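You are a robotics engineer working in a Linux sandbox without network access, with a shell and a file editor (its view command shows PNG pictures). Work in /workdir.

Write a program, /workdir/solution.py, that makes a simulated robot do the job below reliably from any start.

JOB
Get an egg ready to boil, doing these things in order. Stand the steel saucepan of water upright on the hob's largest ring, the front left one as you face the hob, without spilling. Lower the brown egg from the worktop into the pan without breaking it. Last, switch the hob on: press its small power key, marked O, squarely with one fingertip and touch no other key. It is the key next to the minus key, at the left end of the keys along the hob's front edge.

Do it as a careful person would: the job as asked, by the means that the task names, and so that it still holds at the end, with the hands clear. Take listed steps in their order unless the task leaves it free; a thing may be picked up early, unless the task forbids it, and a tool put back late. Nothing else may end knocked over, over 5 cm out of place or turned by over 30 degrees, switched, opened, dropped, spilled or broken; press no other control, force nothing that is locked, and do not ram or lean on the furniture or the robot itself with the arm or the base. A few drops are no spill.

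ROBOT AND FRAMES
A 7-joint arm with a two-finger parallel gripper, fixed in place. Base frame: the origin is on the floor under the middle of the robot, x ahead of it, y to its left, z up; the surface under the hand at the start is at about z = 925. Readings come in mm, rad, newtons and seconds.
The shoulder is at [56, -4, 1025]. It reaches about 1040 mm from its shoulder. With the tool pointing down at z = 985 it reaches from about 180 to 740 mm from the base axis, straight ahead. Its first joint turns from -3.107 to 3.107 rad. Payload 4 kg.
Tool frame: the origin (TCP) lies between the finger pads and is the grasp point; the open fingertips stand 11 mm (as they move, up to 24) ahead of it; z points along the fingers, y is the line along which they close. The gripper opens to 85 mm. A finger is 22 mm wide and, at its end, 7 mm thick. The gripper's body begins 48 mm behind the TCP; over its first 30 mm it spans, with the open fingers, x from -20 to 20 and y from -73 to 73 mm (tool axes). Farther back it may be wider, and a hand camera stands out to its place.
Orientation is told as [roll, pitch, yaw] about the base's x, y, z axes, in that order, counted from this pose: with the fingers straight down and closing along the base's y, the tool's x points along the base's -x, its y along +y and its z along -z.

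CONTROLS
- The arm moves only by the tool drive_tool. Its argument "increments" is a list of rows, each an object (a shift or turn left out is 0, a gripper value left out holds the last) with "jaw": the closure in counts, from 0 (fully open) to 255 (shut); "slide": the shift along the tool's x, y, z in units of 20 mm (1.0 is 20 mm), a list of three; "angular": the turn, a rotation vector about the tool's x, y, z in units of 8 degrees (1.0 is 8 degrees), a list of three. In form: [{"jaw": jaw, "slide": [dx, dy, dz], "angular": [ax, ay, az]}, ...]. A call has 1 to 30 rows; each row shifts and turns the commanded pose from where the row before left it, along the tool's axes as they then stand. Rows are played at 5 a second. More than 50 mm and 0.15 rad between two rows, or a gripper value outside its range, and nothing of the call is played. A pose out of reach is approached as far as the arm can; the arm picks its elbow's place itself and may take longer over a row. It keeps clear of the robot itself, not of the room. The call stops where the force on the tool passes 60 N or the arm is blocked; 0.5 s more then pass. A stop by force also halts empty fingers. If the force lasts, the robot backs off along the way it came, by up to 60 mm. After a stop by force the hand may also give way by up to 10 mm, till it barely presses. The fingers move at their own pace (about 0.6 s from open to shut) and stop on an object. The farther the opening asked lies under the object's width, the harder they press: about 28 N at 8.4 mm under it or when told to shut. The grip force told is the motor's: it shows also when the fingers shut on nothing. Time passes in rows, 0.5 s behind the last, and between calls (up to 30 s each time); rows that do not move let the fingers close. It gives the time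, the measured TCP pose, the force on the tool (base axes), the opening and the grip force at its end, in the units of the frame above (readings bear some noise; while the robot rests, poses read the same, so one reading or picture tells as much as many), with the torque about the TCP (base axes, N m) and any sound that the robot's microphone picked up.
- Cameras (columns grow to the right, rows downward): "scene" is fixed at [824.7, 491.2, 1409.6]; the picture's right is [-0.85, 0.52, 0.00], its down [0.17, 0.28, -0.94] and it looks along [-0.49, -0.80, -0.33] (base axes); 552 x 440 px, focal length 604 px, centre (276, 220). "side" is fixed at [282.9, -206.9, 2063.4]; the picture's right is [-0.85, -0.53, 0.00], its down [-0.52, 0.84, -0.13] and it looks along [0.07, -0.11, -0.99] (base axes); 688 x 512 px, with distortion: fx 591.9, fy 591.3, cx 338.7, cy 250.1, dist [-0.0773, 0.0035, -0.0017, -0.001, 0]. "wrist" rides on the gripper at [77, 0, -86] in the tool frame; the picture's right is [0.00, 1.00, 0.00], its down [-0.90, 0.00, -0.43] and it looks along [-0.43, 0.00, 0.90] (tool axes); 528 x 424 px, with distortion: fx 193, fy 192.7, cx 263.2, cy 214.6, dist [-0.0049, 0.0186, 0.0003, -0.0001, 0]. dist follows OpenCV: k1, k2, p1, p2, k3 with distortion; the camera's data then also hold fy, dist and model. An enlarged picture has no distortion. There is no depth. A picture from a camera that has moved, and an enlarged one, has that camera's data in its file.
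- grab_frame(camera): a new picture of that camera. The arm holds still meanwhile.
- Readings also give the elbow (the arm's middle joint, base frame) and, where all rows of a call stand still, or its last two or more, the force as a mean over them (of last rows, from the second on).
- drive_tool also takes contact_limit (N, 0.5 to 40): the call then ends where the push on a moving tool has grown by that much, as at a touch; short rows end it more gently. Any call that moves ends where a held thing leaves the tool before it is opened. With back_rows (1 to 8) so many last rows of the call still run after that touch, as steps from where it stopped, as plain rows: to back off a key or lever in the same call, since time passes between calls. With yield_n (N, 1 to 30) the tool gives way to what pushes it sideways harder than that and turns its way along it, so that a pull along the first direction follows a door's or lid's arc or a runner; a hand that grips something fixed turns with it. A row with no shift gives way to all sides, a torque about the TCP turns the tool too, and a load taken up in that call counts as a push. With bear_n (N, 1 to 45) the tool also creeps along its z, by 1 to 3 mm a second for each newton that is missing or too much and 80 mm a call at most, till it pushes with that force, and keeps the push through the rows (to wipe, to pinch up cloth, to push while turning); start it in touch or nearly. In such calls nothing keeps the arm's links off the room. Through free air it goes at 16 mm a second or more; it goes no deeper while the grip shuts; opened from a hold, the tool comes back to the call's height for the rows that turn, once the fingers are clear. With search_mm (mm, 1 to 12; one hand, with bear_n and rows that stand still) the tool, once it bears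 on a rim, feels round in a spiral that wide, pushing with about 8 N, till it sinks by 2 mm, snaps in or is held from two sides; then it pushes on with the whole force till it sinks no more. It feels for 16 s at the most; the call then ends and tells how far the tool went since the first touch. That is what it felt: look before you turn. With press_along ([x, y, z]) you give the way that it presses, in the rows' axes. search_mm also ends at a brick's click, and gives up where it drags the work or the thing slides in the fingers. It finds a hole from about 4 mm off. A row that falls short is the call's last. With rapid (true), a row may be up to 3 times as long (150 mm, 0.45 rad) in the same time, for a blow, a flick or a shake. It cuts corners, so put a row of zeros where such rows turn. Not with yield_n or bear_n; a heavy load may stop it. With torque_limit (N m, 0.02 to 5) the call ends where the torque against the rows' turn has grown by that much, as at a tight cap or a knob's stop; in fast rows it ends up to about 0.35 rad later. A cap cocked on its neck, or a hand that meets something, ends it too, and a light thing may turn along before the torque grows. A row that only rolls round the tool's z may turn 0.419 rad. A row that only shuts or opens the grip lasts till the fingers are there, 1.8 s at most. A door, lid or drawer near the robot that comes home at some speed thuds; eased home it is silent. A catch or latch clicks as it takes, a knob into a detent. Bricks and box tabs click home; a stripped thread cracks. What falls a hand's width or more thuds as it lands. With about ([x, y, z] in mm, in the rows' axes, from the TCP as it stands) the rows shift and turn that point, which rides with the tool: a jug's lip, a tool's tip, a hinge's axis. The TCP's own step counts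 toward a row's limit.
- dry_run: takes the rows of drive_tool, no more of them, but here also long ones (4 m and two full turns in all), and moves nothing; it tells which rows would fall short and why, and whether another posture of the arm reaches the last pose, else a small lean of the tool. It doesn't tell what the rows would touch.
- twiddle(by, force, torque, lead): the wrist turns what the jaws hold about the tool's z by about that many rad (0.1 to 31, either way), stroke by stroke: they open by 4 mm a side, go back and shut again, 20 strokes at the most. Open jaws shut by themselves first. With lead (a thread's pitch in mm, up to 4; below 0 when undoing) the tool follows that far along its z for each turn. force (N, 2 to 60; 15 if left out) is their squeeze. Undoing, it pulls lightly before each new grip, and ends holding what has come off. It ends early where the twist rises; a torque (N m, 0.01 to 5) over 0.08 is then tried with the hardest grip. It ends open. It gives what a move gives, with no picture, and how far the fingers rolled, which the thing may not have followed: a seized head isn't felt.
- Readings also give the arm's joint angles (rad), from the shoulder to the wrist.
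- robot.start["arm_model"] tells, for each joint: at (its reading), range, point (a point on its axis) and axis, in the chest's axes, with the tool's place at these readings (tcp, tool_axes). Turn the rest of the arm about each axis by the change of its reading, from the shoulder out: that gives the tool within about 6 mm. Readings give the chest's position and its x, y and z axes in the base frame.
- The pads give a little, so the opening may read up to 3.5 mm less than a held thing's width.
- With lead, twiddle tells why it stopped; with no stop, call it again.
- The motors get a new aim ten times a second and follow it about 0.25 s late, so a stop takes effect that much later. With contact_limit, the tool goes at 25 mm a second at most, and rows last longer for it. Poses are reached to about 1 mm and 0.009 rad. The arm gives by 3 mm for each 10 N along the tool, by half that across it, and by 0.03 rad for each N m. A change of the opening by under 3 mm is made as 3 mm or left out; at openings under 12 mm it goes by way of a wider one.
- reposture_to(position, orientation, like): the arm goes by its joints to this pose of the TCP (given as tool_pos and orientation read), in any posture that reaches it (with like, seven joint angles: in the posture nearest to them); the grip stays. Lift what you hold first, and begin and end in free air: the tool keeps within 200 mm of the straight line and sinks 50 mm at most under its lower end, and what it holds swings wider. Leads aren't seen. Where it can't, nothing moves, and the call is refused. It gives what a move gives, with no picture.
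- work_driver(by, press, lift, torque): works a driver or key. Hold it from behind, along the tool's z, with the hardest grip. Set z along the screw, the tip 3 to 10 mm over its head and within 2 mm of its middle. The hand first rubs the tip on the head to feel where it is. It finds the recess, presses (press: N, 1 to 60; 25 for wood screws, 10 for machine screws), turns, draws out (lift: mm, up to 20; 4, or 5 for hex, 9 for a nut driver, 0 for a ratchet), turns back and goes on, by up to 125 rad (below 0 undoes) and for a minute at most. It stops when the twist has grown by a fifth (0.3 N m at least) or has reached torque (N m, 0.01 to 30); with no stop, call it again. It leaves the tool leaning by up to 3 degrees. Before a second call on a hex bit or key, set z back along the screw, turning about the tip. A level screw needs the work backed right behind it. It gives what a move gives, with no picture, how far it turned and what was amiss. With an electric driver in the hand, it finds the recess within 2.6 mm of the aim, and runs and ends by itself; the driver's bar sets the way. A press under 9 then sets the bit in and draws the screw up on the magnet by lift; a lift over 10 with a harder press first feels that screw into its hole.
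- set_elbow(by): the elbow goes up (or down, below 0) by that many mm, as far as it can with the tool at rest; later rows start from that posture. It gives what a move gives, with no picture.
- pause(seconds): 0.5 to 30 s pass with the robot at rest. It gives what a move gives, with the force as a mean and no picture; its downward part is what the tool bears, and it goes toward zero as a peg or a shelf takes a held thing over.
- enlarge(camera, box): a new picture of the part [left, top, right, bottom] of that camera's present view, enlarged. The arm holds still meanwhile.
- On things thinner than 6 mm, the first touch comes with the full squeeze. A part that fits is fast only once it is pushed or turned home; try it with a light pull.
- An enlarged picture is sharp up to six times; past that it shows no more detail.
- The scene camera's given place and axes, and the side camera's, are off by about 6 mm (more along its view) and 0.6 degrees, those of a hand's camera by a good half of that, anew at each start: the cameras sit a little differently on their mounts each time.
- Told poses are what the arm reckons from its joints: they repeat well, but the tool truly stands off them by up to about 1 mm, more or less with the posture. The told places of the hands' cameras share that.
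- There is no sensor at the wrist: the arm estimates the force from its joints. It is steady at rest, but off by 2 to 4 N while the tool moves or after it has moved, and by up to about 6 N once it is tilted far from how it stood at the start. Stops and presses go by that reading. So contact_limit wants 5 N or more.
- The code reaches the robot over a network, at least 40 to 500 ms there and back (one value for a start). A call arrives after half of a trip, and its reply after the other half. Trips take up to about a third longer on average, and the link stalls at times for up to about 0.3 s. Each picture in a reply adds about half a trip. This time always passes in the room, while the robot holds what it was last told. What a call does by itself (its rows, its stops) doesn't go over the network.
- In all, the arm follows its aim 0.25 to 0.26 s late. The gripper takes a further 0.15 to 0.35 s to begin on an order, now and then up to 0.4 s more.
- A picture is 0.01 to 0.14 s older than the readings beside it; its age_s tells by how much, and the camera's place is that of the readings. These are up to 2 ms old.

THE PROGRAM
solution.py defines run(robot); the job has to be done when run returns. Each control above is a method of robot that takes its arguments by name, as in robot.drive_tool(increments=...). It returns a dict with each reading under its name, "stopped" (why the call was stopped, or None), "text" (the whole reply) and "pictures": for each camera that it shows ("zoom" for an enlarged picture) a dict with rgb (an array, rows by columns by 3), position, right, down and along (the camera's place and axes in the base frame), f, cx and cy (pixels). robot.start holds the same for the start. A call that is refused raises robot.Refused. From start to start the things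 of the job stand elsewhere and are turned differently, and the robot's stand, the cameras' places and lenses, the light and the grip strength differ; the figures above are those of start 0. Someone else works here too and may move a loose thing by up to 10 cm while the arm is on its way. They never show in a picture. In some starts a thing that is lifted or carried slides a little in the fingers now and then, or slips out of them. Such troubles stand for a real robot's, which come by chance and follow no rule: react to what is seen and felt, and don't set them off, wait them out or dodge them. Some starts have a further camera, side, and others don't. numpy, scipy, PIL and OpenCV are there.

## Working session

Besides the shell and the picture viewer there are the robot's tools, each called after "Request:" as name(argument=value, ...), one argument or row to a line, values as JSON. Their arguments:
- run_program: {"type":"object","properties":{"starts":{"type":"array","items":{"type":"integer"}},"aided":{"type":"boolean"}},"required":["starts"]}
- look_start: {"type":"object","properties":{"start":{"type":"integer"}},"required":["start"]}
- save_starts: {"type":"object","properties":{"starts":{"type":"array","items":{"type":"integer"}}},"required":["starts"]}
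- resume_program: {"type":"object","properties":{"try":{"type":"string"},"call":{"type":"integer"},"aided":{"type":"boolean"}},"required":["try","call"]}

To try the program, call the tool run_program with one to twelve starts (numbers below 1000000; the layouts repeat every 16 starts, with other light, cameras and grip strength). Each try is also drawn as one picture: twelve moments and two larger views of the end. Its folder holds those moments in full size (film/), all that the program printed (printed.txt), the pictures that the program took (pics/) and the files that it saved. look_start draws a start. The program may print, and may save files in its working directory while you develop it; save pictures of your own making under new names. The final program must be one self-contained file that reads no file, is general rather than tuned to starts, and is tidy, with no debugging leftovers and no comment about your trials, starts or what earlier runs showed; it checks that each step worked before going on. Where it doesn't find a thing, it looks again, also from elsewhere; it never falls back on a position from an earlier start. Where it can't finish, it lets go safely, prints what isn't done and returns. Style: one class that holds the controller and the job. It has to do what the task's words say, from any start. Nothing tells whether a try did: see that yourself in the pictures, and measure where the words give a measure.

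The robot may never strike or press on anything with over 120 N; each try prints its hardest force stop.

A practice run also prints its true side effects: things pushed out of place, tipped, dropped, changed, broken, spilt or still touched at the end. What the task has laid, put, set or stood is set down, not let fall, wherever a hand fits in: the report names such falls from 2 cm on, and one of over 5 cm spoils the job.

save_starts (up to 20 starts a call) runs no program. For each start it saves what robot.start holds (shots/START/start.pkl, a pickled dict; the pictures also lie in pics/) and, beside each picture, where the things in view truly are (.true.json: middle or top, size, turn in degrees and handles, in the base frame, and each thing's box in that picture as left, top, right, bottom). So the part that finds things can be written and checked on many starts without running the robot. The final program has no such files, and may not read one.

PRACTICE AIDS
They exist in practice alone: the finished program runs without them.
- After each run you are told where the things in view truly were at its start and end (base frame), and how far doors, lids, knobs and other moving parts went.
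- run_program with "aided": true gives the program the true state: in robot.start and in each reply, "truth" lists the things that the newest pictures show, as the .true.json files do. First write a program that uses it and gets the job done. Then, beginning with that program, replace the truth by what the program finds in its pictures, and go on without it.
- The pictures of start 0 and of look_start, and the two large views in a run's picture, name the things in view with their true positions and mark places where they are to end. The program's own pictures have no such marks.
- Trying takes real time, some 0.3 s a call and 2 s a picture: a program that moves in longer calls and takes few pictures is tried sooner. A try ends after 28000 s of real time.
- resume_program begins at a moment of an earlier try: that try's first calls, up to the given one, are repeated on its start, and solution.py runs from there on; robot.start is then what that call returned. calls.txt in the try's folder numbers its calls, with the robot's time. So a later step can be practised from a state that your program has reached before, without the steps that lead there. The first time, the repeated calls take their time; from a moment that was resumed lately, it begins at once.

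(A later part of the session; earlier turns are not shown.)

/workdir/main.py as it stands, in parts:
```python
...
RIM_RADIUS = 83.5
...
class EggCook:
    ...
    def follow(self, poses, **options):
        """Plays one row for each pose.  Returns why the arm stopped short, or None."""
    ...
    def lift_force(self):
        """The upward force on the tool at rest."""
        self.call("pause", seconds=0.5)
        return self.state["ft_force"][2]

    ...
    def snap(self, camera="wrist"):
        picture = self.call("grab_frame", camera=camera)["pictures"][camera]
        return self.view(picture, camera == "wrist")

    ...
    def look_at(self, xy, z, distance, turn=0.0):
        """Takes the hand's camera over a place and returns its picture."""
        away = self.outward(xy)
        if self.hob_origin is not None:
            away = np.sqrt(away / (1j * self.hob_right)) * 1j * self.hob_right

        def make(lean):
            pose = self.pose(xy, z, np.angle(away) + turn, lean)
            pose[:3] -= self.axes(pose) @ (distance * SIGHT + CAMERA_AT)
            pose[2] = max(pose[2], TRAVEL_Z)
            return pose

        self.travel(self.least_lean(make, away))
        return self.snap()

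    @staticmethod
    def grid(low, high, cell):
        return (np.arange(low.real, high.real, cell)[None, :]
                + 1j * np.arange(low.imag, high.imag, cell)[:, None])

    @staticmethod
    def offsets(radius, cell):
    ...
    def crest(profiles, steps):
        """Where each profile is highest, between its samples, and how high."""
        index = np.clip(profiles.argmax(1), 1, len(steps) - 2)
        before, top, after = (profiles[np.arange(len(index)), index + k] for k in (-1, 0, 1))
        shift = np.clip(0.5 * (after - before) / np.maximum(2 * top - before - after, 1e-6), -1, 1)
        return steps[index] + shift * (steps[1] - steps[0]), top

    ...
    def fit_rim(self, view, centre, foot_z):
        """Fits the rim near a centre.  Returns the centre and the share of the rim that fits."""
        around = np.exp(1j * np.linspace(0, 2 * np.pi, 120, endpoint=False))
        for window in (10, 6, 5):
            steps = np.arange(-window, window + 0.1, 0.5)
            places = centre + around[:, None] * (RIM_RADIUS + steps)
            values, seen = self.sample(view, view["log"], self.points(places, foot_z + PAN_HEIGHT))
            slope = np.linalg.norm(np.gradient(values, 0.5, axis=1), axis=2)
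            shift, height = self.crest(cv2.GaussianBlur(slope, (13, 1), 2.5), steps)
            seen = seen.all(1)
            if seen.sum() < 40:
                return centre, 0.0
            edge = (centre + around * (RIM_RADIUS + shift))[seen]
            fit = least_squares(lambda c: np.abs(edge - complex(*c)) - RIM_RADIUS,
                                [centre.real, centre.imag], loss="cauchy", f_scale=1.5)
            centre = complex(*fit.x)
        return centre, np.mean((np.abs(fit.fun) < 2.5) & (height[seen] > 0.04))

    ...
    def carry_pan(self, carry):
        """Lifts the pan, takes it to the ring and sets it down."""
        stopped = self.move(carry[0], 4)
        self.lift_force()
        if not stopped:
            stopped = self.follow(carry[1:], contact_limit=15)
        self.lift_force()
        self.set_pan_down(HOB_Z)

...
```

View /workdir/tmp/a.png

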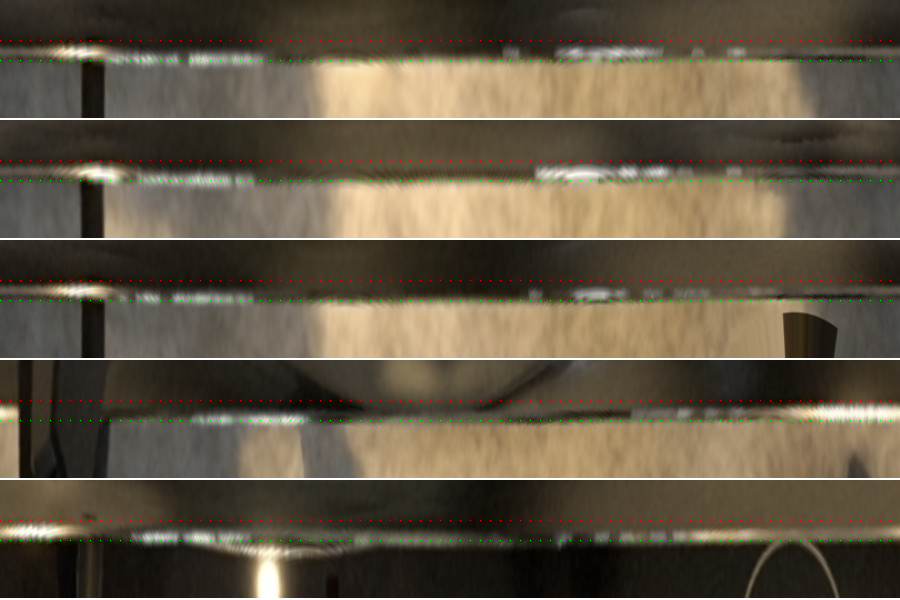

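```bash
cd /workdir; python3 - <<'E'
s=open('main.py').read()
s=s.replace('''            shift, height = self.crest(cv2.GaussianBlur(slope, (13, 1), 2.5), steps)
''','''            shift, height = self.crest(cv2.GaussianBlur(slope, (21, 1), 3.5), steps)
''')
s=s.replace('''            fit = least_squares(lambda c: np.abs(edge - complex(*c)) - RIM_RADIUS,
                                [centre.real, centre.imag], loss="cauchy", f_scale=1.5)
            centre = complex(*fit.x)
        return centre, np.mean((np.abs(fit.fun) < 2.5) & (height[seen] > 0.04))''','''            fit = least_squares(lambda c: np.abs(edge - complex(*c[:2])) - c[2],
                                [centre.real, centre.imag, RIM_RADIUS], loss="cauchy", f_scale=2,
                                bounds=([-np.inf, -np.inf, RIM_RADIUS - 1], [np.inf, np.inf, RIM_RADIUS + 2]))
            centre = complex(*fit.x[:2])
        return centre, np.mean((np.abs(fit.fun) < 3) & (height[seen] > 0.03))''')
s=s.replace("for window in (10, 6, 5):","for window in (9, 7):")
s=s.replace('''        self.lift_force()
        if not stopped:
            stopped = self.follow(carry[1:], contact_limit=15)
        self.lift_force()
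''','''        self.snap()
        if not stopped:
            stopped = self.follow(carry[1:13], contact_limit=15)
        self.snap()
        if not stopped:
            stopped = self.follow(carry[13:], contact_limit=15)
        self.snap()
''')
open('main.py','w').write(s)
E
cat main.py dev.py > solution.py
```

```text
(no output)
```

Request:
run_program(
  starts=[0,1,2,3,4,5,6,7,10,13,14,15],
  aided=true,
)

```text
start 0: the program ran to its end; ended at 150 s after 77 calls; force stops 0; side effects: none; picture: runs/010_start0/film.png
truly, at the start (base frame, mm): saucepan middle [629.0, -240.0, 986.0], turned 40.0 degrees; hob front left ring top [290.0, -647.0, 931.0], turned -135.0 degrees; egg middle [396.0, -236.0, 945.0], turned 176.0 degrees; hob power key middle [158.0, -540.0, 931.0], slid to -0.0 (shut 0.0, open 2.0); hob minus key middle [130.0, -568.0, 931.0], slid to -0.0 (shut 0.0, open 2.0); hob plus key middle [102.0, -597.0, 931.0], slid to -0.0 (shut 0.0, open 2.0)
truly, at the end (base frame, mm): saucepan middle [349.0, -601.0, 992.0], turned 37.0 degrees; hob front left ring top [290.0, -647.0, 931.0], turned -135.0 degrees; egg middle [297.0, -665.0, 956.0], turned 109.0 degrees; hob power key middle [158.0, -540.0, 931.0], slid to -0.0 (shut 0.0, open 2.0); hob minus key middle [130.0, -568.0, 931.0], slid to -0.0 (shut 0.0, open 2.0); hob plus key middle [102.0, -597.0, 931.0], slid to -0.0 (shut 0.0, open 2.0); hob one zone key middle [60.0, -639.0, 931.0], slid to -0.0 (shut 0.0, open 2.0); hob two zone key middle [31.0, -668.0, 931.0], slid to -0.0 (shut 0.0, open 2.0); hob three zone key middle [3.0, -696.0, 931.0], slid to -0.0 (shut 0.0, open 2.0); hob four zone key middle [-25.0, -724.0, 931.0], slid to -0.0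 (shut 0.0, open 2.0); cutlery drawer middle [143.0, -727.0, 787.0], slid to 0.0 (shut 0.0, open 410.0)
truly, parts that move: hob power key slides from 0 (shut) to 2 (open) mm: -0 at the start, -0 to 1.2 on the way, -0 at the end; hob minus key slides from 0 (shut) to 2 (open) mm: -0 at the start, -0 to -0 on the way, -0 at the end; hob plus key slides from 0 (shut) to 2 (open) mm: -0 at the start, -0 to -0 on the way, -0 at the end; hob one zone key slides from 0 (shut) to 2 (open) mm: -0 at the start, -0 to -0 on the way, -0 at the end; hob two zone key slides from 0 (shut) to 2 (open) mm: -0 at the start, -0 to -0 on the way, -0 at the end; hob three zone key slides from 0 (shut) to 2 (open) mm: -0 at the start, -0 to -0 on the way, -0 at the end; hob four zone key slides from 0 (shut) to 2 (open) mm: -0 at the start, -0 to -0 on the way, -0 at the end; cutlery drawer slides from 0 (shut) to 410 (open) mm: 0 at the start, 0 to 0 on the way, 0 at the end

start 1: the program ran to its end; ended at 148 s after 73 calls; force stops 0; side effects: none; picture: runs/010_start1/film.png
truly, at the start (base frame, mm): saucepan middle [525.0, -420.0, 986.0], turned -135.0 degrees; hob front left ring top [325.0, -682.0, 931.0], turned -135.0 degrees; egg middle [447.0, -290.0, 945.0], turned 14.0 degrees; hob power key middle [194.0, -576.0, 931.0], slid to -0.0 (shut 0.0, open 2.0); hob minus key middle [166.0, -604.0, 931.0], slid to -0.0 (shut 0.0, open 2.0); hob plus key middle [137.0, -632.0, 931.0], slid to -0.0 (shut 0.0, open 2.0); hob one zone key middle [95.0, -675.0, 931.0], slid to -0.0 (shut 0.0, open 2.0)
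truly, at the end (base frame, mm): saucepan middle [273.0, -736.0, 992.0], turned -136.0 degrees; hob front left ring top [325.0, -682.0, 931.0], turned -135.0 degrees; egg middle [338.0, -704.0, 956.0], turned -68.0 degrees; hob power key middle [194.0, -576.0, 931.0], slid to -0.0 (shut 0.0, open 2.0); hob minus key middle [166.0, -604.0, 931.0], slid to -0.0 (shut 0.0, open 2.0); hob plus key middle [137.0, -632.0, 931.0], slid to -0.0 (shut 0.0, open 2.0); hob one zone key middle [95.0, -675.0, 931.0], slid to -0.0 (shut 0.0, open 2.0); hob two zone key middle [67.0, -703.0, 931.0], slid to -0.0 (shut 0.0, open 2.0); hob three zone key middle [38.0, -731.0, 931.0], slid to -0.0 (shut 0.0, open 2.0); hob four zone key middle [10.0, -759.0, 931.0], slid to -0.0 (shut 0.0, open 2.0); cutlery drawer middle [178.0, -763.0, 787.0], slid to 0.0 (shut 0.0, open 410.0)
truly, parts that move: hob power key slides from 0 (shut) to 2 (open) mm: -0 at the start, -0 to 1.4 on the way, -0 at the end; hob minus key slides from 0 (shut) to 2 (open) mm: -0 at the start, -0 to -0 on the way, -0 at the end; hob plus key slides from 0 (shut) to 2 (open) mm: -0 at the start, -0 to -0 on the way, -0 at the end; hob one zone key slides from 0 (shut) to 2 (open) mm: -0 at the start, -0 to -0 on the way, -0 at the end; hob two zone key slides from 0 (shut) to 2 (open) mm: -0 at the start, -0 to -0 on the way, -0 at the end; hob three zone key slides from 0 (shut) to 2 (open) mm: -0 at the start, -0 to -0 on the way, -0 at the end; hob four zone key slides from 0 (shut) to 2 (open) mm: -0 at the start, -0 to -0 on the way, -0 at the end; cutlery drawer slides from 0 (shut) to 410 (open) mm: 0 at the start, 0 to 0 on the way, 0 at the end

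start 2: the program ran to its end; ended at 144 s after 75 calls; force stops 0; side effects: none; picture: runs/010_start2/film.png
truly, at the start (base frame, mm): saucepan middle [493.0, -341.0, 986.0], turned -135.0 degrees; hob front left ring top [290.0, -647.0, 931.0], turned -135.0 degrees; egg middle [297.0, -365.0, 945.0], turned -141.0 degrees; hob power key middle [158.0, -540.0, 931.0], slid to -0.0 (shut 0.0, open 2.0); hob minus key middle [130.0, -568.0, 931.0], slid to -0.0 (shut 0.0, open 2.0); hob plus key middle [102.0, -597.0, 931.0], slid to -0.0 (shut 0.0, open 2.0); hob one zone key middle [60.0, -639.0, 931.0], slid to -0.0 (shut 0.0, open 2.0); hob two zone key middle [31.0, -668.0, 931.0], slid to -0.0 (shut 0.0, open 2.0); hob three zone key middle [3.0, -696.0, 931.0], slid to -0.0 (shut 0.0, open 2.0)
truly, at the end (base frame, mm): saucepan middle [237.0, -702.0, 992.0], turned -136.0 degrees; hob front left ring top [290.0, -647.0, 931.0], turned -135.0 degrees; egg middle [299.0, -671.0, 956.0], turned -64.0 degrees; hob power key middle [158.0, -540.0, 931.0], slid to -0.0 (shut 0.0, open 2.0); hob minus key middle [130.0, -568.0, 931.0], slid to -0.0 (shut 0.0, open 2.0); hob plus key middle [102.0, -597.0, 931.0], slid to -0.0 (shut 0.0, open 2.0); hob one zone key middle [60.0, -639.0, 931.0], slid to -0.0 (shut 0.0, open 2.0); hob two zone key middle [31.0, -668.0, 931.0], slid to -0.0 (shut 0.0, open 2.0); hob three zone key middle [3.0, -696.0, 931.0], slid to -0.0 (shut 0.0, open 2.0); hob four zone key middle [-25.0, -724.0, 931.0], slid to -0.0 (shut 0.0, open 2.0); cutlery drawer middle [143.0, -727.0, 787.0], slid to 0.0 (shut 0.0, open 410.0)
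truly, parts that move: hob power key slides from 0 (shut) to 2 (open) mm: -0 at the start, -0 to 1.4 on the way, -0 at the end; hob minus key slides from 0 (shut) to 2 (open) mm: -0 at the start, -0 to -0 on the way, -0 at the end; hob plus key slides from 0 (shut) to 2 (open) mm: -0 at the start, -0 to -0 on the way, -0 at the end; hob one zone key slides from 0 (shut) to 2 (open) mm: -0 at the start, -0 to -0 on the way, -0 at the end; hob two zone key slides from 0 (shut) to 2 (open) mm: -0 at the start, -0 to -0 on the way, -0 at the end; hob three zone key slides from 0 (shut) to 2 (open) mm: -0 at the start, -0 to -0 on the way, -0 at the end; hob four zone key slides from 0 (shut) to 2 (open) mm: -0 at the start, -0 to -0 on the way, -0 at the end; cutlery drawer slides from 0 (shut) to 410 (open) mm: 0 at the start, 0 to 0 on the way, 0 at the end

start 3: the program ran to its end; ended at 148 s after 77 calls; force stops 0; side effects: none; picture: runs/010_start3/film.png
truly, at the start (base frame, mm): saucepan middle [473.0, -407.0, 986.0], turned 36.0 degrees; hob front left ring top [255.0, -682.0, 931.0], turned -135.0 degrees; egg middle [241.0, -350.0, 945.0], turned 33.0 degrees; hob power key middle [123.0, -576.0, 931.0], slid to -0.0 (shut 0.0, open 2.0)
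truly, at the end (base frame, mm): saucepan middle [315.0, -637.0, 992.0], turned 36.0 degrees; hob front left ring top [255.0, -682.0, 931.0], turned -135.0 degrees; egg middle [258.0, -702.0, 956.0], turned 104.0 degrees; hob power key middle [123.0, -576.0, 931.0], slid to -0.0 (shut 0.0, open 2.0); hob minus key middle [95.0, -604.0, 931.0], slid to -0.0 (shut 0.0, open 2.0); hob plus key middle [67.0, -632.0, 931.0], slid to -0.0 (shut 0.0, open 2.0); hob one zone key middle [24.0, -675.0, 931.0], slid to -0.0 (shut 0.0, open 2.0); hob two zone key middle [-4.0, -703.0, 931.0], slid to -0.0 (shut 0.0, open 2.0); hob three zone key middle [-32.0, -731.0, 931.0], slid to -0.0 (shut 0.0, open 2.0); hob four zone key middle [-61.0, -759.0, 931.0], slid to -0.0 (shut 0.0, open 2.0); cutlery drawer middle [107.0, -763.0, 787.0], slid to 0.0 (shut 0.0, open 410.0)
truly, parts that move: hob power key slides from 0 (shut) to 2 (open) mm: -0 at the start, -0 to 1.2 on the way, -0 at the end; hob minus key slides from 0 (shut) to 2 (open) mm: -0 at the start, -0 to -0 on the way, -0 at the end; hob plus key slides from 0 (shut) to 2 (open) mm: -0 at the start, -0 to -0 on the way, -0 at the end; hob one zone key slides from 0 (shut) to 2 (open) mm: -0 at the start, -0 to -0 on the way, -0 at the end; hob two zone key slides from 0 (shut) to 2 (open) mm: -0 at the start, -0 to -0 on the way, -0 at the end; hob three zone key slides from 0 (shut) to 2 (open) mm: -0 at the start, -0 to -0 on the way, -0 at the end; hob four zone key slides from 0 (shut) to 2 (open) mm: -0 at the start, -0 to -0 on the way, -0 at the end; cutlery drawer slides from 0 (shut) to 410 (open) mm: 0 at the start, 0 to 0 on the way, 0 at the end

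start 4: the program ran to its end; ended at 146 s after 73 calls; force stops 0; side effects: none; picture: runs/010_start4/film.png
truly, at the start (base frame, mm): saucepan middle [590.0, -358.0, 986.0], turned 37.0 degrees; hob front left ring top [290.0, -718.0, 931.0], turned -135.0 degrees; egg middle [338.0, -367.0, 945.0], turned 22.0 degrees; hob power key middle [159.0, -611.0, 931.0], slid to -0.0 (shut 0.0, open 2.0)
truly, at the end (base frame, mm): saucepan middle [351.0, -676.0, 992.0], turned 35.0 degrees; hob front left ring top [290.0, -718.0, 931.0], turned -135.0 degrees; egg middle [295.0, -743.0, 956.0], turned -74.0 degrees; hob power key middle [159.0, -611.0, 931.0], slid to -0.0 (shut 0.0, open 2.0); hob minus key middle [130.0, -639.0, 931.0], slid to -0.0 (shut 0.0, open 2.0); hob plus key middle [102.0, -667.0, 931.0], slid to -0.0 (shut 0.0, open 2.0); hob one zone key middle [60.0, -710.0, 931.0], slid to -0.0 (shut 0.0, open 2.0); hob two zone key middle [31.0, -738.0, 931.0], slid to -0.0 (shut 0.0, open 2.0); hob three zone key middle [3.0, -767.0, 931.0], slid to -0.0 (shut 0.0, open 2.0); hob four zone key middle [-25.0, -795.0, 931.0], slid to -0.0 (shut 0.0, open 2.0)
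truly, parts that move: hob power key slides from 0 (shut) to 2 (open) mm: -0 at the start, -0 to 0.8 on the way, -0 at the end; hob minus key slides from 0 (shut) to 2 (open) mm: -0 at the start, -0 to -0 on the way, -0 at the end; hob plus key slides from 0 (shut) to 2 (open) mm: -0 at the start, -0 to -0 on the way, -0 at the end; hob one zone key slides from 0 (shut) to 2 (open) mm: -0 at the start, -0 to -0 on the way, -0 at the end; hob two zone key slides from 0 (shut) to 2 (open) mm: -0 at the start, -0 to -0 on the way, -0 at the end; hob three zone key slides from 0 (shut) to 2 (open) mm: -0 at the start, -0 to -0 on the way, -0 at the end; hob four zone key slides from 0 (shut) to 2 (open) mm: -0 at the start, -0 to -0 on the way, -0 at the end; cutlery drawer slides from 0 (shut) to 410 (open) mm: 0 at the start, 0 to 0 on the way, 0 at the end

start 5: the program ran to its end; ended at 149 s after 73 calls; force stops 0; side effects: none; picture: runs/010_start5/film.png
truly, at the start (base frame, mm): saucepan middle [562.0, -320.0, 986.0], turned -146.0 degrees; hob front left ring top [325.0, -612.0, 931.0], turned -135.0 degrees; egg middle [376.0, -236.0, 945.0], turned 64.0 degrees; hob power key middle [194.0, -505.0, 931.0], slid to -0.0 (shut 0.0, open 2.0); hob minus key middle [165.0, -533.0, 931.0], slid to -0.0 (shut 0.0, open 2.0); hob plus key middle [137.0, -561.0, 931.0], slid to -0.0 (shut 0.0, open 2.0); hob one zone key middle [95.0, -604.0, 931.0], slid to -0.0 (shut 0.0, open 2.0); hob two zone key middle [66.0, -632.0, 931.0], slid to -0.0 (shut 0.0, open 2.0); hob three zone key middle [38.0, -660.0, 931.0], slid to -0.0 (shut 0.0, open 2.0); hob four zone key middle [10.0, -689.0, 931.0], slid to -0.0 (shut 0.0, open 2.0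)
truly, at the end (base frame, mm): saucepan middle [276.0, -669.0, 992.0], turned -131.0 degrees; hob front left ring top [325.0, -612.0, 931.0], turned -135.0 degrees; egg middle [335.0, -632.0, 956.0], turned 113.0 degrees; hob power key middle [194.0, -505.0, 931.0], slid to -0.0 (shut 0.0, open 2.0); hob minus key middle [165.0, -533.0, 931.0], slid to -0.0 (shut 0.0, open 2.0); hob plus key middle [137.0, -561.0, 931.0], slid to -0.0 (shut 0.0, open 2.0); hob one zone key middle [95.0, -604.0, 931.0], slid to -0.0 (shut 0.0, open 2.0); hob two zone key middle [66.0, -632.0, 931.0], slid to -0.0 (shut 0.0, open 2.0); cutlery drawer middle [178.0, -692.0, 787.0], slid to 0.0 (shut 0.0, open 410.0)
truly, parts that move: hob power key slides from 0 (shut) to 2 (open) mm: -0 at the start, -0 to 1.1 on the way, -0 at the end; hob minus key slides from 0 (shut) to 2 (open) mm: -0 at the start, -0 to -0 on the way, -0 at the end; hob plus key slides from 0 (shut) to 2 (open) mm: -0 at the start, -0 to -0 on the way, -0 at the end; hob one zone key slides from 0 (shut) to 2 (open) mm: -0 at the start, -0 to -0 on the way, -0 at the end; hob two zone key slides from 0 (shut) to 2 (open) mm: -0 at the start, -0 to -0 on the way, -0 at the end; hob three zone key slides from 0 (shut) to 2 (open) mm: -0 at the start, -0 to -0 on the way, -0 at the end; hob four zone key slides from 0 (shut) to 2 (open) mm: -0 at the start, -0 to -0 on the way, -0 at the end; cutlery drawer slides from 0 (shut) to 410 (open) mm: 0 at the start, 0 to 0 on the way, 0 at the end

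start 6: the program ran to its end; ended at 52 s after 29 calls; force stops 0; side effects: none; picture: runs/010_start6/film.png
truly, at the start (base frame, mm): saucepan middle [550.0, -266.0, 986.0], turned -40.0 degrees; hob front left ring top [290.0, -647.0, 931.0], turned -135.0 degrees; egg middle [316.0, -329.0, 945.0], turned 34.0 degrees; hob power key middle [158.0, -540.0, 931.0], slid to -0.0 (shut 0.0, open 2.0)
truly, at the end (base frame, mm): saucepan middle [550.0, -266.0, 986.0], turned -40.0 degrees; hob front left ring top [290.0, -647.0, 931.0], turned -135.0 degrees; egg middle [316.0, -329.0, 945.0], turned 34.0 degrees; hob power key middle [158.0, -540.0, 931.0], slid to -0.0 (shut 0.0, open 2.0); hob two zone key middle [31.0, -668.0, 931.0], slid to -0.0 (shut 0.0, open 2.0); hob three zone key middle [3.0, -696.0, 931.0], slid to -0.0 (shut 0.0, open 2.0); hob one zone key middle [60.0, -639.0, 931.0], slid to -0.0 (shut 0.0, open 2.0); hob four zone key middle [-25.0, -724.0, 931.0], slid to -0.0 (shut 0.0, open 2.0); hob plus key middle [102.0, -597.0, 931.0], slid to -0.0 (shut 0.0, open 2.0); hob minus key middle [130.0, -568.0, 931.0], slid to -0.0 (shut 0.0, open 2.0); cutlery drawer middle [143.0, -727.0, 787.0], slid to 0.0 (shut 0.0, open 410.0)
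truly, parts that move: hob power key slides from 0 (shut) to 2 (open) mm: -0 at the start, -0 to -0 on the way, -0 at the end; hob minus key slides from 0 (shut) to 2 (open) mm: -0 at the start, -0 to -0 on the way, -0 at the end; hob plus key slides from 0 (shut) to 2 (open) mm: -0 at the start, -0 to -0 on the way, -0 at the end; hob one zone key slides from 0 (shut) to 2 (open) mm: -0 at the start, -0 to -0 on the way, -0 at the end; hob two zone key slides from 0 (shut) to 2 (open) mm: -0 at the start, -0 to -0 on the way, -0 at the end; hob three zone key slides from 0 (shut) to 2 (open) mm: -0 at the start, -0 to -0 on the way, -0 at the end; hob four zone key slides from 0 (shut) to 2 (open) mm: -0 at the start, -0 to -0 on the way, -0 at the end; cutlery drawer slides from 0 (shut) to 410 (open) mm: 0 at the start, 0 to 0 on the way, 0 at the end
ork()
         ~~~~~~~~~~~~~~~^^
  File "solution.py", line 778, in work
    self.stand_pan()
    ~~~~~~~~~~~~~~^^
  File "solution.py", line 827, in w
    r = f(self, *a, **k)
  File "solution.py", line 686, in stand_pan
    self.find_pan()
    ~~~~~~~~~~~~~^^
  File "solution.py", line 497, in find_pan
    raise RuntimeError("the saucepan was not found")
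RuntimeError: the saucepan was not found

start 7: the program ran to its end; ended at 146 s after 78 calls; force stops 0; side effects: none; picture: runs/010_start7/film.png
truly, at the start (base frame, mm): saucepan middle [530.0, -304.0, 986.0], turned -135.0 degrees; hob front left ring top [290.0, -647.0, 931.0], turned -135.0 degrees; egg middle [307.0, -302.0, 945.0], turned 33.0 degrees; hob power key middle [158.0, -540.0, 931.0], slid to -0.0 (shut 0.0, open 2.0)
truly, at the end (base frame, mm): saucepan middle [237.0, -701.0, 992.0], turned -136.0 degrees; hob front left ring top [290.0, -647.0, 931.0], turned -135.0 degrees; egg middle [302.0, -671.0, 956.0], turned -70.0 degrees; hob power key middle [158.0, -540.0, 931.0], slid to -0.0 (shut 0.0, open 2.0); hob minus key middle [130.0, -568.0, 931.0], slid to -0.0 (shut 0.0, open 2.0); hob plus key middle [102.0, -597.0, 931.0], slid to -0.0 (shut 0.0, open 2.0); hob one zone key middle [60.0, -639.0, 931.0], slid to -0.0 (shut 0.0, open 2.0); hob two zone key middle [31.0, -668.0, 931.0], slid to -0.0 (shut 0.0, open 2.0); hob three zone key middle [3.0, -696.0, 931.0], slid to -0.0 (shut 0.0, open 2.0); hob four zone key middle [-25.0, -724.0, 931.0], slid to -0.0 (shut 0.0, open 2.0); cutlery drawer middle [143.0, -727.0, 787.0], slid to 0.0 (shut 0.0, open 410.0)
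truly, parts that move: hob power key slides from 0 (shut) to 2 (open) mm: -0 at the start, -0 to 1.3 on the way, -0 at the end; hob minus key slides from 0 (shut) to 2 (open) mm: -0 at the start, -0 to -0 on the way, -0 at the end; hob plus key slides from 0 (shut) to 2 (open) mm: -0 at the start, -0 to -0 on the way, -0 at the end; hob one zone key slides from 0 (shut) to 2 (open) mm: -0 at the start, -0 to -0 on the way, -0 at the end; hob two zone key slides from 0 (shut) to 2 (open) mm: -0 at the start, -0 to -0 on the way, -0 at the end; hob three zone key slides from 0 (shut) to 2 (open) mm: -0 at the start, -0 to -0 on the way, -0 at the end; hob four zone key slides from 0 (shut) to 2 (open) mm: -0 at the start, -0 to -0 on the way, -0 at the end; cutlery drawer slides from 0 (shut) to 410 (open) mm: 0 at the start, 0 to 0 on the way, 0 at the end

start 10: the program ran to its end; ended at 141 s after 80 calls; force stops 0; side effects: none; picture: runs/010_start10/film.png
truly, at the start (base frame, mm): saucepan middle [526.0, -206.0, 986.0], turned 137.0 degrees; hob front left ring top [255.0, -612.0, 931.0], turned -135.0 degrees; egg middle [253.0, -267.0, 945.0], turned 151.0 degrees; hob power key middle [123.0, -505.0, 931.0], slid to -0.0 (shut 0.0, open 2.0); hob minus key middle [95.0, -533.0, 931.0], slid to -0.0 (shut 0.0, open 2.0); hob plus key middle [67.0, -561.0, 931.0], slid to -0.0 (shut 0.0, open 2.0); hob one zone key middle [24.0, -604.0, 931.0], slid to -0.0 (shut 0.0, open 2.0); hob two zone key middle [-4.0, -632.0, 931.0], slid to -0.0 (shut 0.0, open 2.0); hob three zone key middle [-32.0, -660.0, 931.0], slid to -0.0 (shut 0.0, open 2.0)
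truly, at the end (base frame, mm): saucepan middle [305.0, -559.0, 992.0], turned 46.0 degrees; hob front left ring top [255.0, -612.0, 931.0], turned -135.0 degrees; egg middle [261.0, -636.0, 956.0], turned 118.0 degrees; hob power key middle [123.0, -505.0, 931.0], slid to -0.0 (shut 0.0, open 2.0); hob minus key middle [95.0, -533.0, 931.0], slid to -0.0 (shut 0.0, open 2.0); hob plus key middle [67.0, -561.0, 931.0], slid to -0.0 (shut 0.0, open 2.0); hob one zone key middle [24.0, -604.0, 931.0], slid to -0.0 (shut 0.0, open 2.0); hob two zone key middle [-4.0, -632.0, 931.0], slid to -0.0 (shut 0.0, open 2.0); hob three zone key middle [-32.0, -660.0, 931.0], slid to -0.0 (shut 0.0, open 2.0); hob four zone key middle [-61.0, -689.0, 931.0], slid to -0.0 (shut 0.0, open 2.0); cutlery drawer middle [107.0, -692.0, 787.0], slid to 0.0 (shut 0.0, open 410.0)
truly, parts that move: hob power key slides from 0 (shut) to 2 (open) mm: -0 at the start, -0 to 0.6 on the way, -0 at the end; hob minus key slides from 0 (shut) to 2 (open) mm: -0 at the start, -0 to -0 on the way, -0 at the end; hob plus key slides from 0 (shut) to 2 (open) mm: -0 at the start, -0 to -0 on the way, -0 at the end; hob one zone key slides from 0 (shut) to 2 (open) mm: -0 at the start, -0 to -0 on the way, -0 at the end; hob two zone key slides from 0 (shut) to 2 (open) mm: -0 at the start, -0 to -0 on the way, -0 at the end; hob three zone key slides from 0 (shut) to 2 (open) mm: -0 at the start, -0 to -0 on the way, -0 at the end; hob four zone key slides from 0 (shut) to 2 (open) mm: -0 at the start, -0 to -0 on the way, -0 at the end; cutlery drawer slides from 0 (shut) to 410 (open) mm: 0 at the start, 0 to 0 on the way, 0 at the end

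start 13: the program ran to its end; ended at 182 s after 79 calls; force stops 0; side effects: none; picture: runs/010_start13/film.png
truly, at the start (base frame, mm): saucepan middle [550.0, -257.0, 986.0], turned -134.0 degrees; hob front left ring top [325.0, -612.0, 931.0], turned -135.0 degrees; egg middle [478.0, -140.0, 945.0], turned -50.0 degrees; hob power key middle [194.0, -505.0, 931.0], slid to -0.0 (shut 0.0, open 2.0)
truly, at the end (base frame, mm): saucepan middle [271.0, -664.0, 992.0], turned -134.0 degrees; hob front left ring top [325.0, -612.0, 931.0], turned -135.0 degrees; egg middle [329.0, -628.0, 956.0], turned -63.0 degrees; hob power key middle [194.0, -505.0, 931.0], slid to -0.0 (shut 0.0, open 2.0); hob minus key middle [165.0, -533.0, 931.0], slid to -0.0 (shut 0.0, open 2.0); hob plus key middle [137.0, -561.0, 931.0], slid to -0.0 (shut 0.0, open 2.0); hob one zone key middle [95.0, -604.0, 931.0], slid to -0.0 (shut 0.0, open 2.0); hob two zone key middle [66.0, -632.0, 931.0], slid to -0.0 (shut 0.0, open 2.0); hob three zone key middle [38.0, -660.0, 931.0], slid to -0.0 (shut 0.0, open 2.0); hob four zone key middle [10.0, -689.0, 931.0], slid to -0.0 (shut 0.0, open 2.0)
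truly, parts that move: hob power key slides from 0 (shut) to 2 (open) mm: -0 at the start, -0 to 1 on the way, -0 at the end; hob minus key slides from 0 (shut) to 2 (open) mm: -0 at the start, -0 to -0 on the way, -0 at the end; hob plus key slides from 0 (shut) to 2 (open) mm: -0 at the start, -0 to -0 on the way, -0 at the end; hob one zone key slides from 0 (shut) to 2 (open) mm: -0 at the start, -0 to -0 on the way, -0 at the end; hob two zone key slides from 0 (shut) to 2 (open) mm: -0 at the start, -0 to -0 on the way, -0 at the end; hob three zone key slides from 0 (shut) to 2 (open) mm: -0 at the start, -0 to -0 on the way, -0 at the end; hob four zone key slides from 0 (shut) to 2 (open) mm: -0 at the start, -0 to -0 on the way, -0 at the end; cutlery drawer slides from 0 (shut) to 410 (open) mm: 0 at the start, 0 to 0 on the way, 0 at the end

start 14: the program ran to its end; ended at 149 s after 88 calls; force stops 0; side effects: none; picture: runs/010_start14/film.png
truly, at the start (base frame, mm): saucepan middle [588.0, -227.0, 986.0], turned 124.0 degrees; hob front left ring top [361.0, -647.0, 931.0], turned -135.0 degrees; egg middle [415.0, -336.0, 945.0], turned 6.0 degrees; hob power key middle [229.0, -540.0, 931.0], slid to -0.0 (shut 0.0, open 2.0)
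truly, at the end (base frame, mm): saucepan middle [414.0, -591.0, 992.0], turned 48.0 degrees; hob front left ring top [361.0, -647.0, 931.0], turned -135.0 degrees; egg middle [373.0, -666.0, 956.0], turned -62.0 degrees; hob power key middle [229.0, -540.0, 931.0], slid to -0.0 (shut 0.0, open 2.0); hob minus key middle [201.0, -568.0, 931.0], slid to -0.0 (shut 0.0, open 2.0); hob plus key middle [173.0, -597.0, 931.0], slid to -0.0 (shut 0.0, open 2.0); hob one zone key middle [130.0, -639.0, 931.0], slid to -0.0 (shut 0.0, open 2.0); hob two zone key middle [102.0, -667.0, 931.0], slid to -0.0 (shut 0.0, open 2.0); hob three zone key middle [74.0, -696.0, 931.0], slid to -0.0 (shut 0.0, open 2.0); hob four zone key middle [45.0, -724.0, 931.0], slid to -0.0 (shut 0.0, open 2.0)
truly, parts that move: hob power key slides from 0 (shut) to 2 (open) mm: -0 at the start, -0 to 0.6 on the way, -0 at the end; hob minus key slides from 0 (shut) to 2 (open) mm: -0 at the start, -0 to -0 on the way, -0 at the end; hob plus key slides from 0 (shut) to 2 (open) mm: -0 at the start, -0 to -0 on the way, -0 at the end; hob one zone key slides from 0 (shut) to 2 (open) mm: -0 at the start, -0 to -0 on the way, -0 at the end; hob two zone key slides from 0 (shut) to 2 (open) mm: -0 at the start, -0 to -0 on the way, -0 at the end; hob three zone key slides from 0 (shut) to 2 (open) mm: -0 at the start, -0 to -0 on the way, -0 at the end; hob four zone key slides from 0 (shut) to 2 (open) mm: -0 at the start, -0 to -0 on the way, -0 at the end; cutlery drawer slides from 0 (shut) to 410 (open) mm: 0 at the start, 0 to 0 on the way, 0 at the end

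start 15: the program ran to its end; ended at 147 s after 73 calls; force stops 0; side effects: none; picture: runs/010_start15/film.png
truly, at the start (base frame, mm): saucepan middle [506.0, -153.0, 986.0], turned 75.0 degrees; hob front left ring top [254.0, -612.0, 931.0], turned -135.0 degrees; egg middle [382.0, -360.0, 945.0], turned -107.0 degrees; hob power key middle [123.0, -505.0, 931.0], slid to -0.0 (shut 0.0, open 2.0); hob minus key middle [95.0, -533.0, 931.0], slid to -0.0 (shut 0.0, open 2.0)
truly, at the end (base frame, mm): saucepan middle [320.0, -570.0, 992.0], turned 32.0 degrees; hob front left ring top [254.0, -612.0, 931.0], turned -135.0 degrees; egg middle [265.0, -631.0, 956.0], turned -71.0 degrees; hob power key middle [123.0, -505.0, 931.0], slid to -0.0 (shut 0.0, open 2.0); hob minus key middle [95.0, -533.0, 931.0], slid to -0.0 (shut 0.0, open 2.0); hob plus key middle [66.0, -561.0, 931.0], slid to -0.0 (shut 0.0, open 2.0); hob one zone key middle [24.0, -604.0, 931.0], slid to -0.0 (shut 0.0, open 2.0); hob two zone key middle [-4.0, -632.0, 931.0], slid to -0.0 (shut 0.0, open 2.0); hob three zone key middle [-33.0, -660.0, 931.0], slid to -0.0 (shut 0.0, open 2.0)
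truly, parts that move: hob power key slides from 0 (shut) to 2 (open) mm: -0 at the start, -0 to 0.6 on the way, -0 at the end; hob minus key slides from 0 (shut) to 2 (open) mm: -0 at the start, -0 to -0 on the way, -0 at the end; hob plus key slides from 0 (shut) to 2 (open) mm: -0 at the start, -0 to -0 on the way, -0 at the end; hob one zone key slides from 0 (shut) to 2 (open) mm: -0 at the start, -0 to -0 on the way, -0 at the end; hob two zone key slides from 0 (shut) to 2 (open) mm: -0 at the start, -0 to -0 on the way, -0 at the end; hob three zone key slides from 0 (shut) to 2 (open) mm: -0 at the start, -0 to -0 on the way, -0 at the end; hob four zone key slides from 0 (shut) to 2 (open) mm: -0 at the start, -0 to -0 on the way, -0 at the end; kettle switch turns from 0 (shut) to 14 (open) degrees: 0 at the start, 0 to 0 on the way, 0 at the end
```

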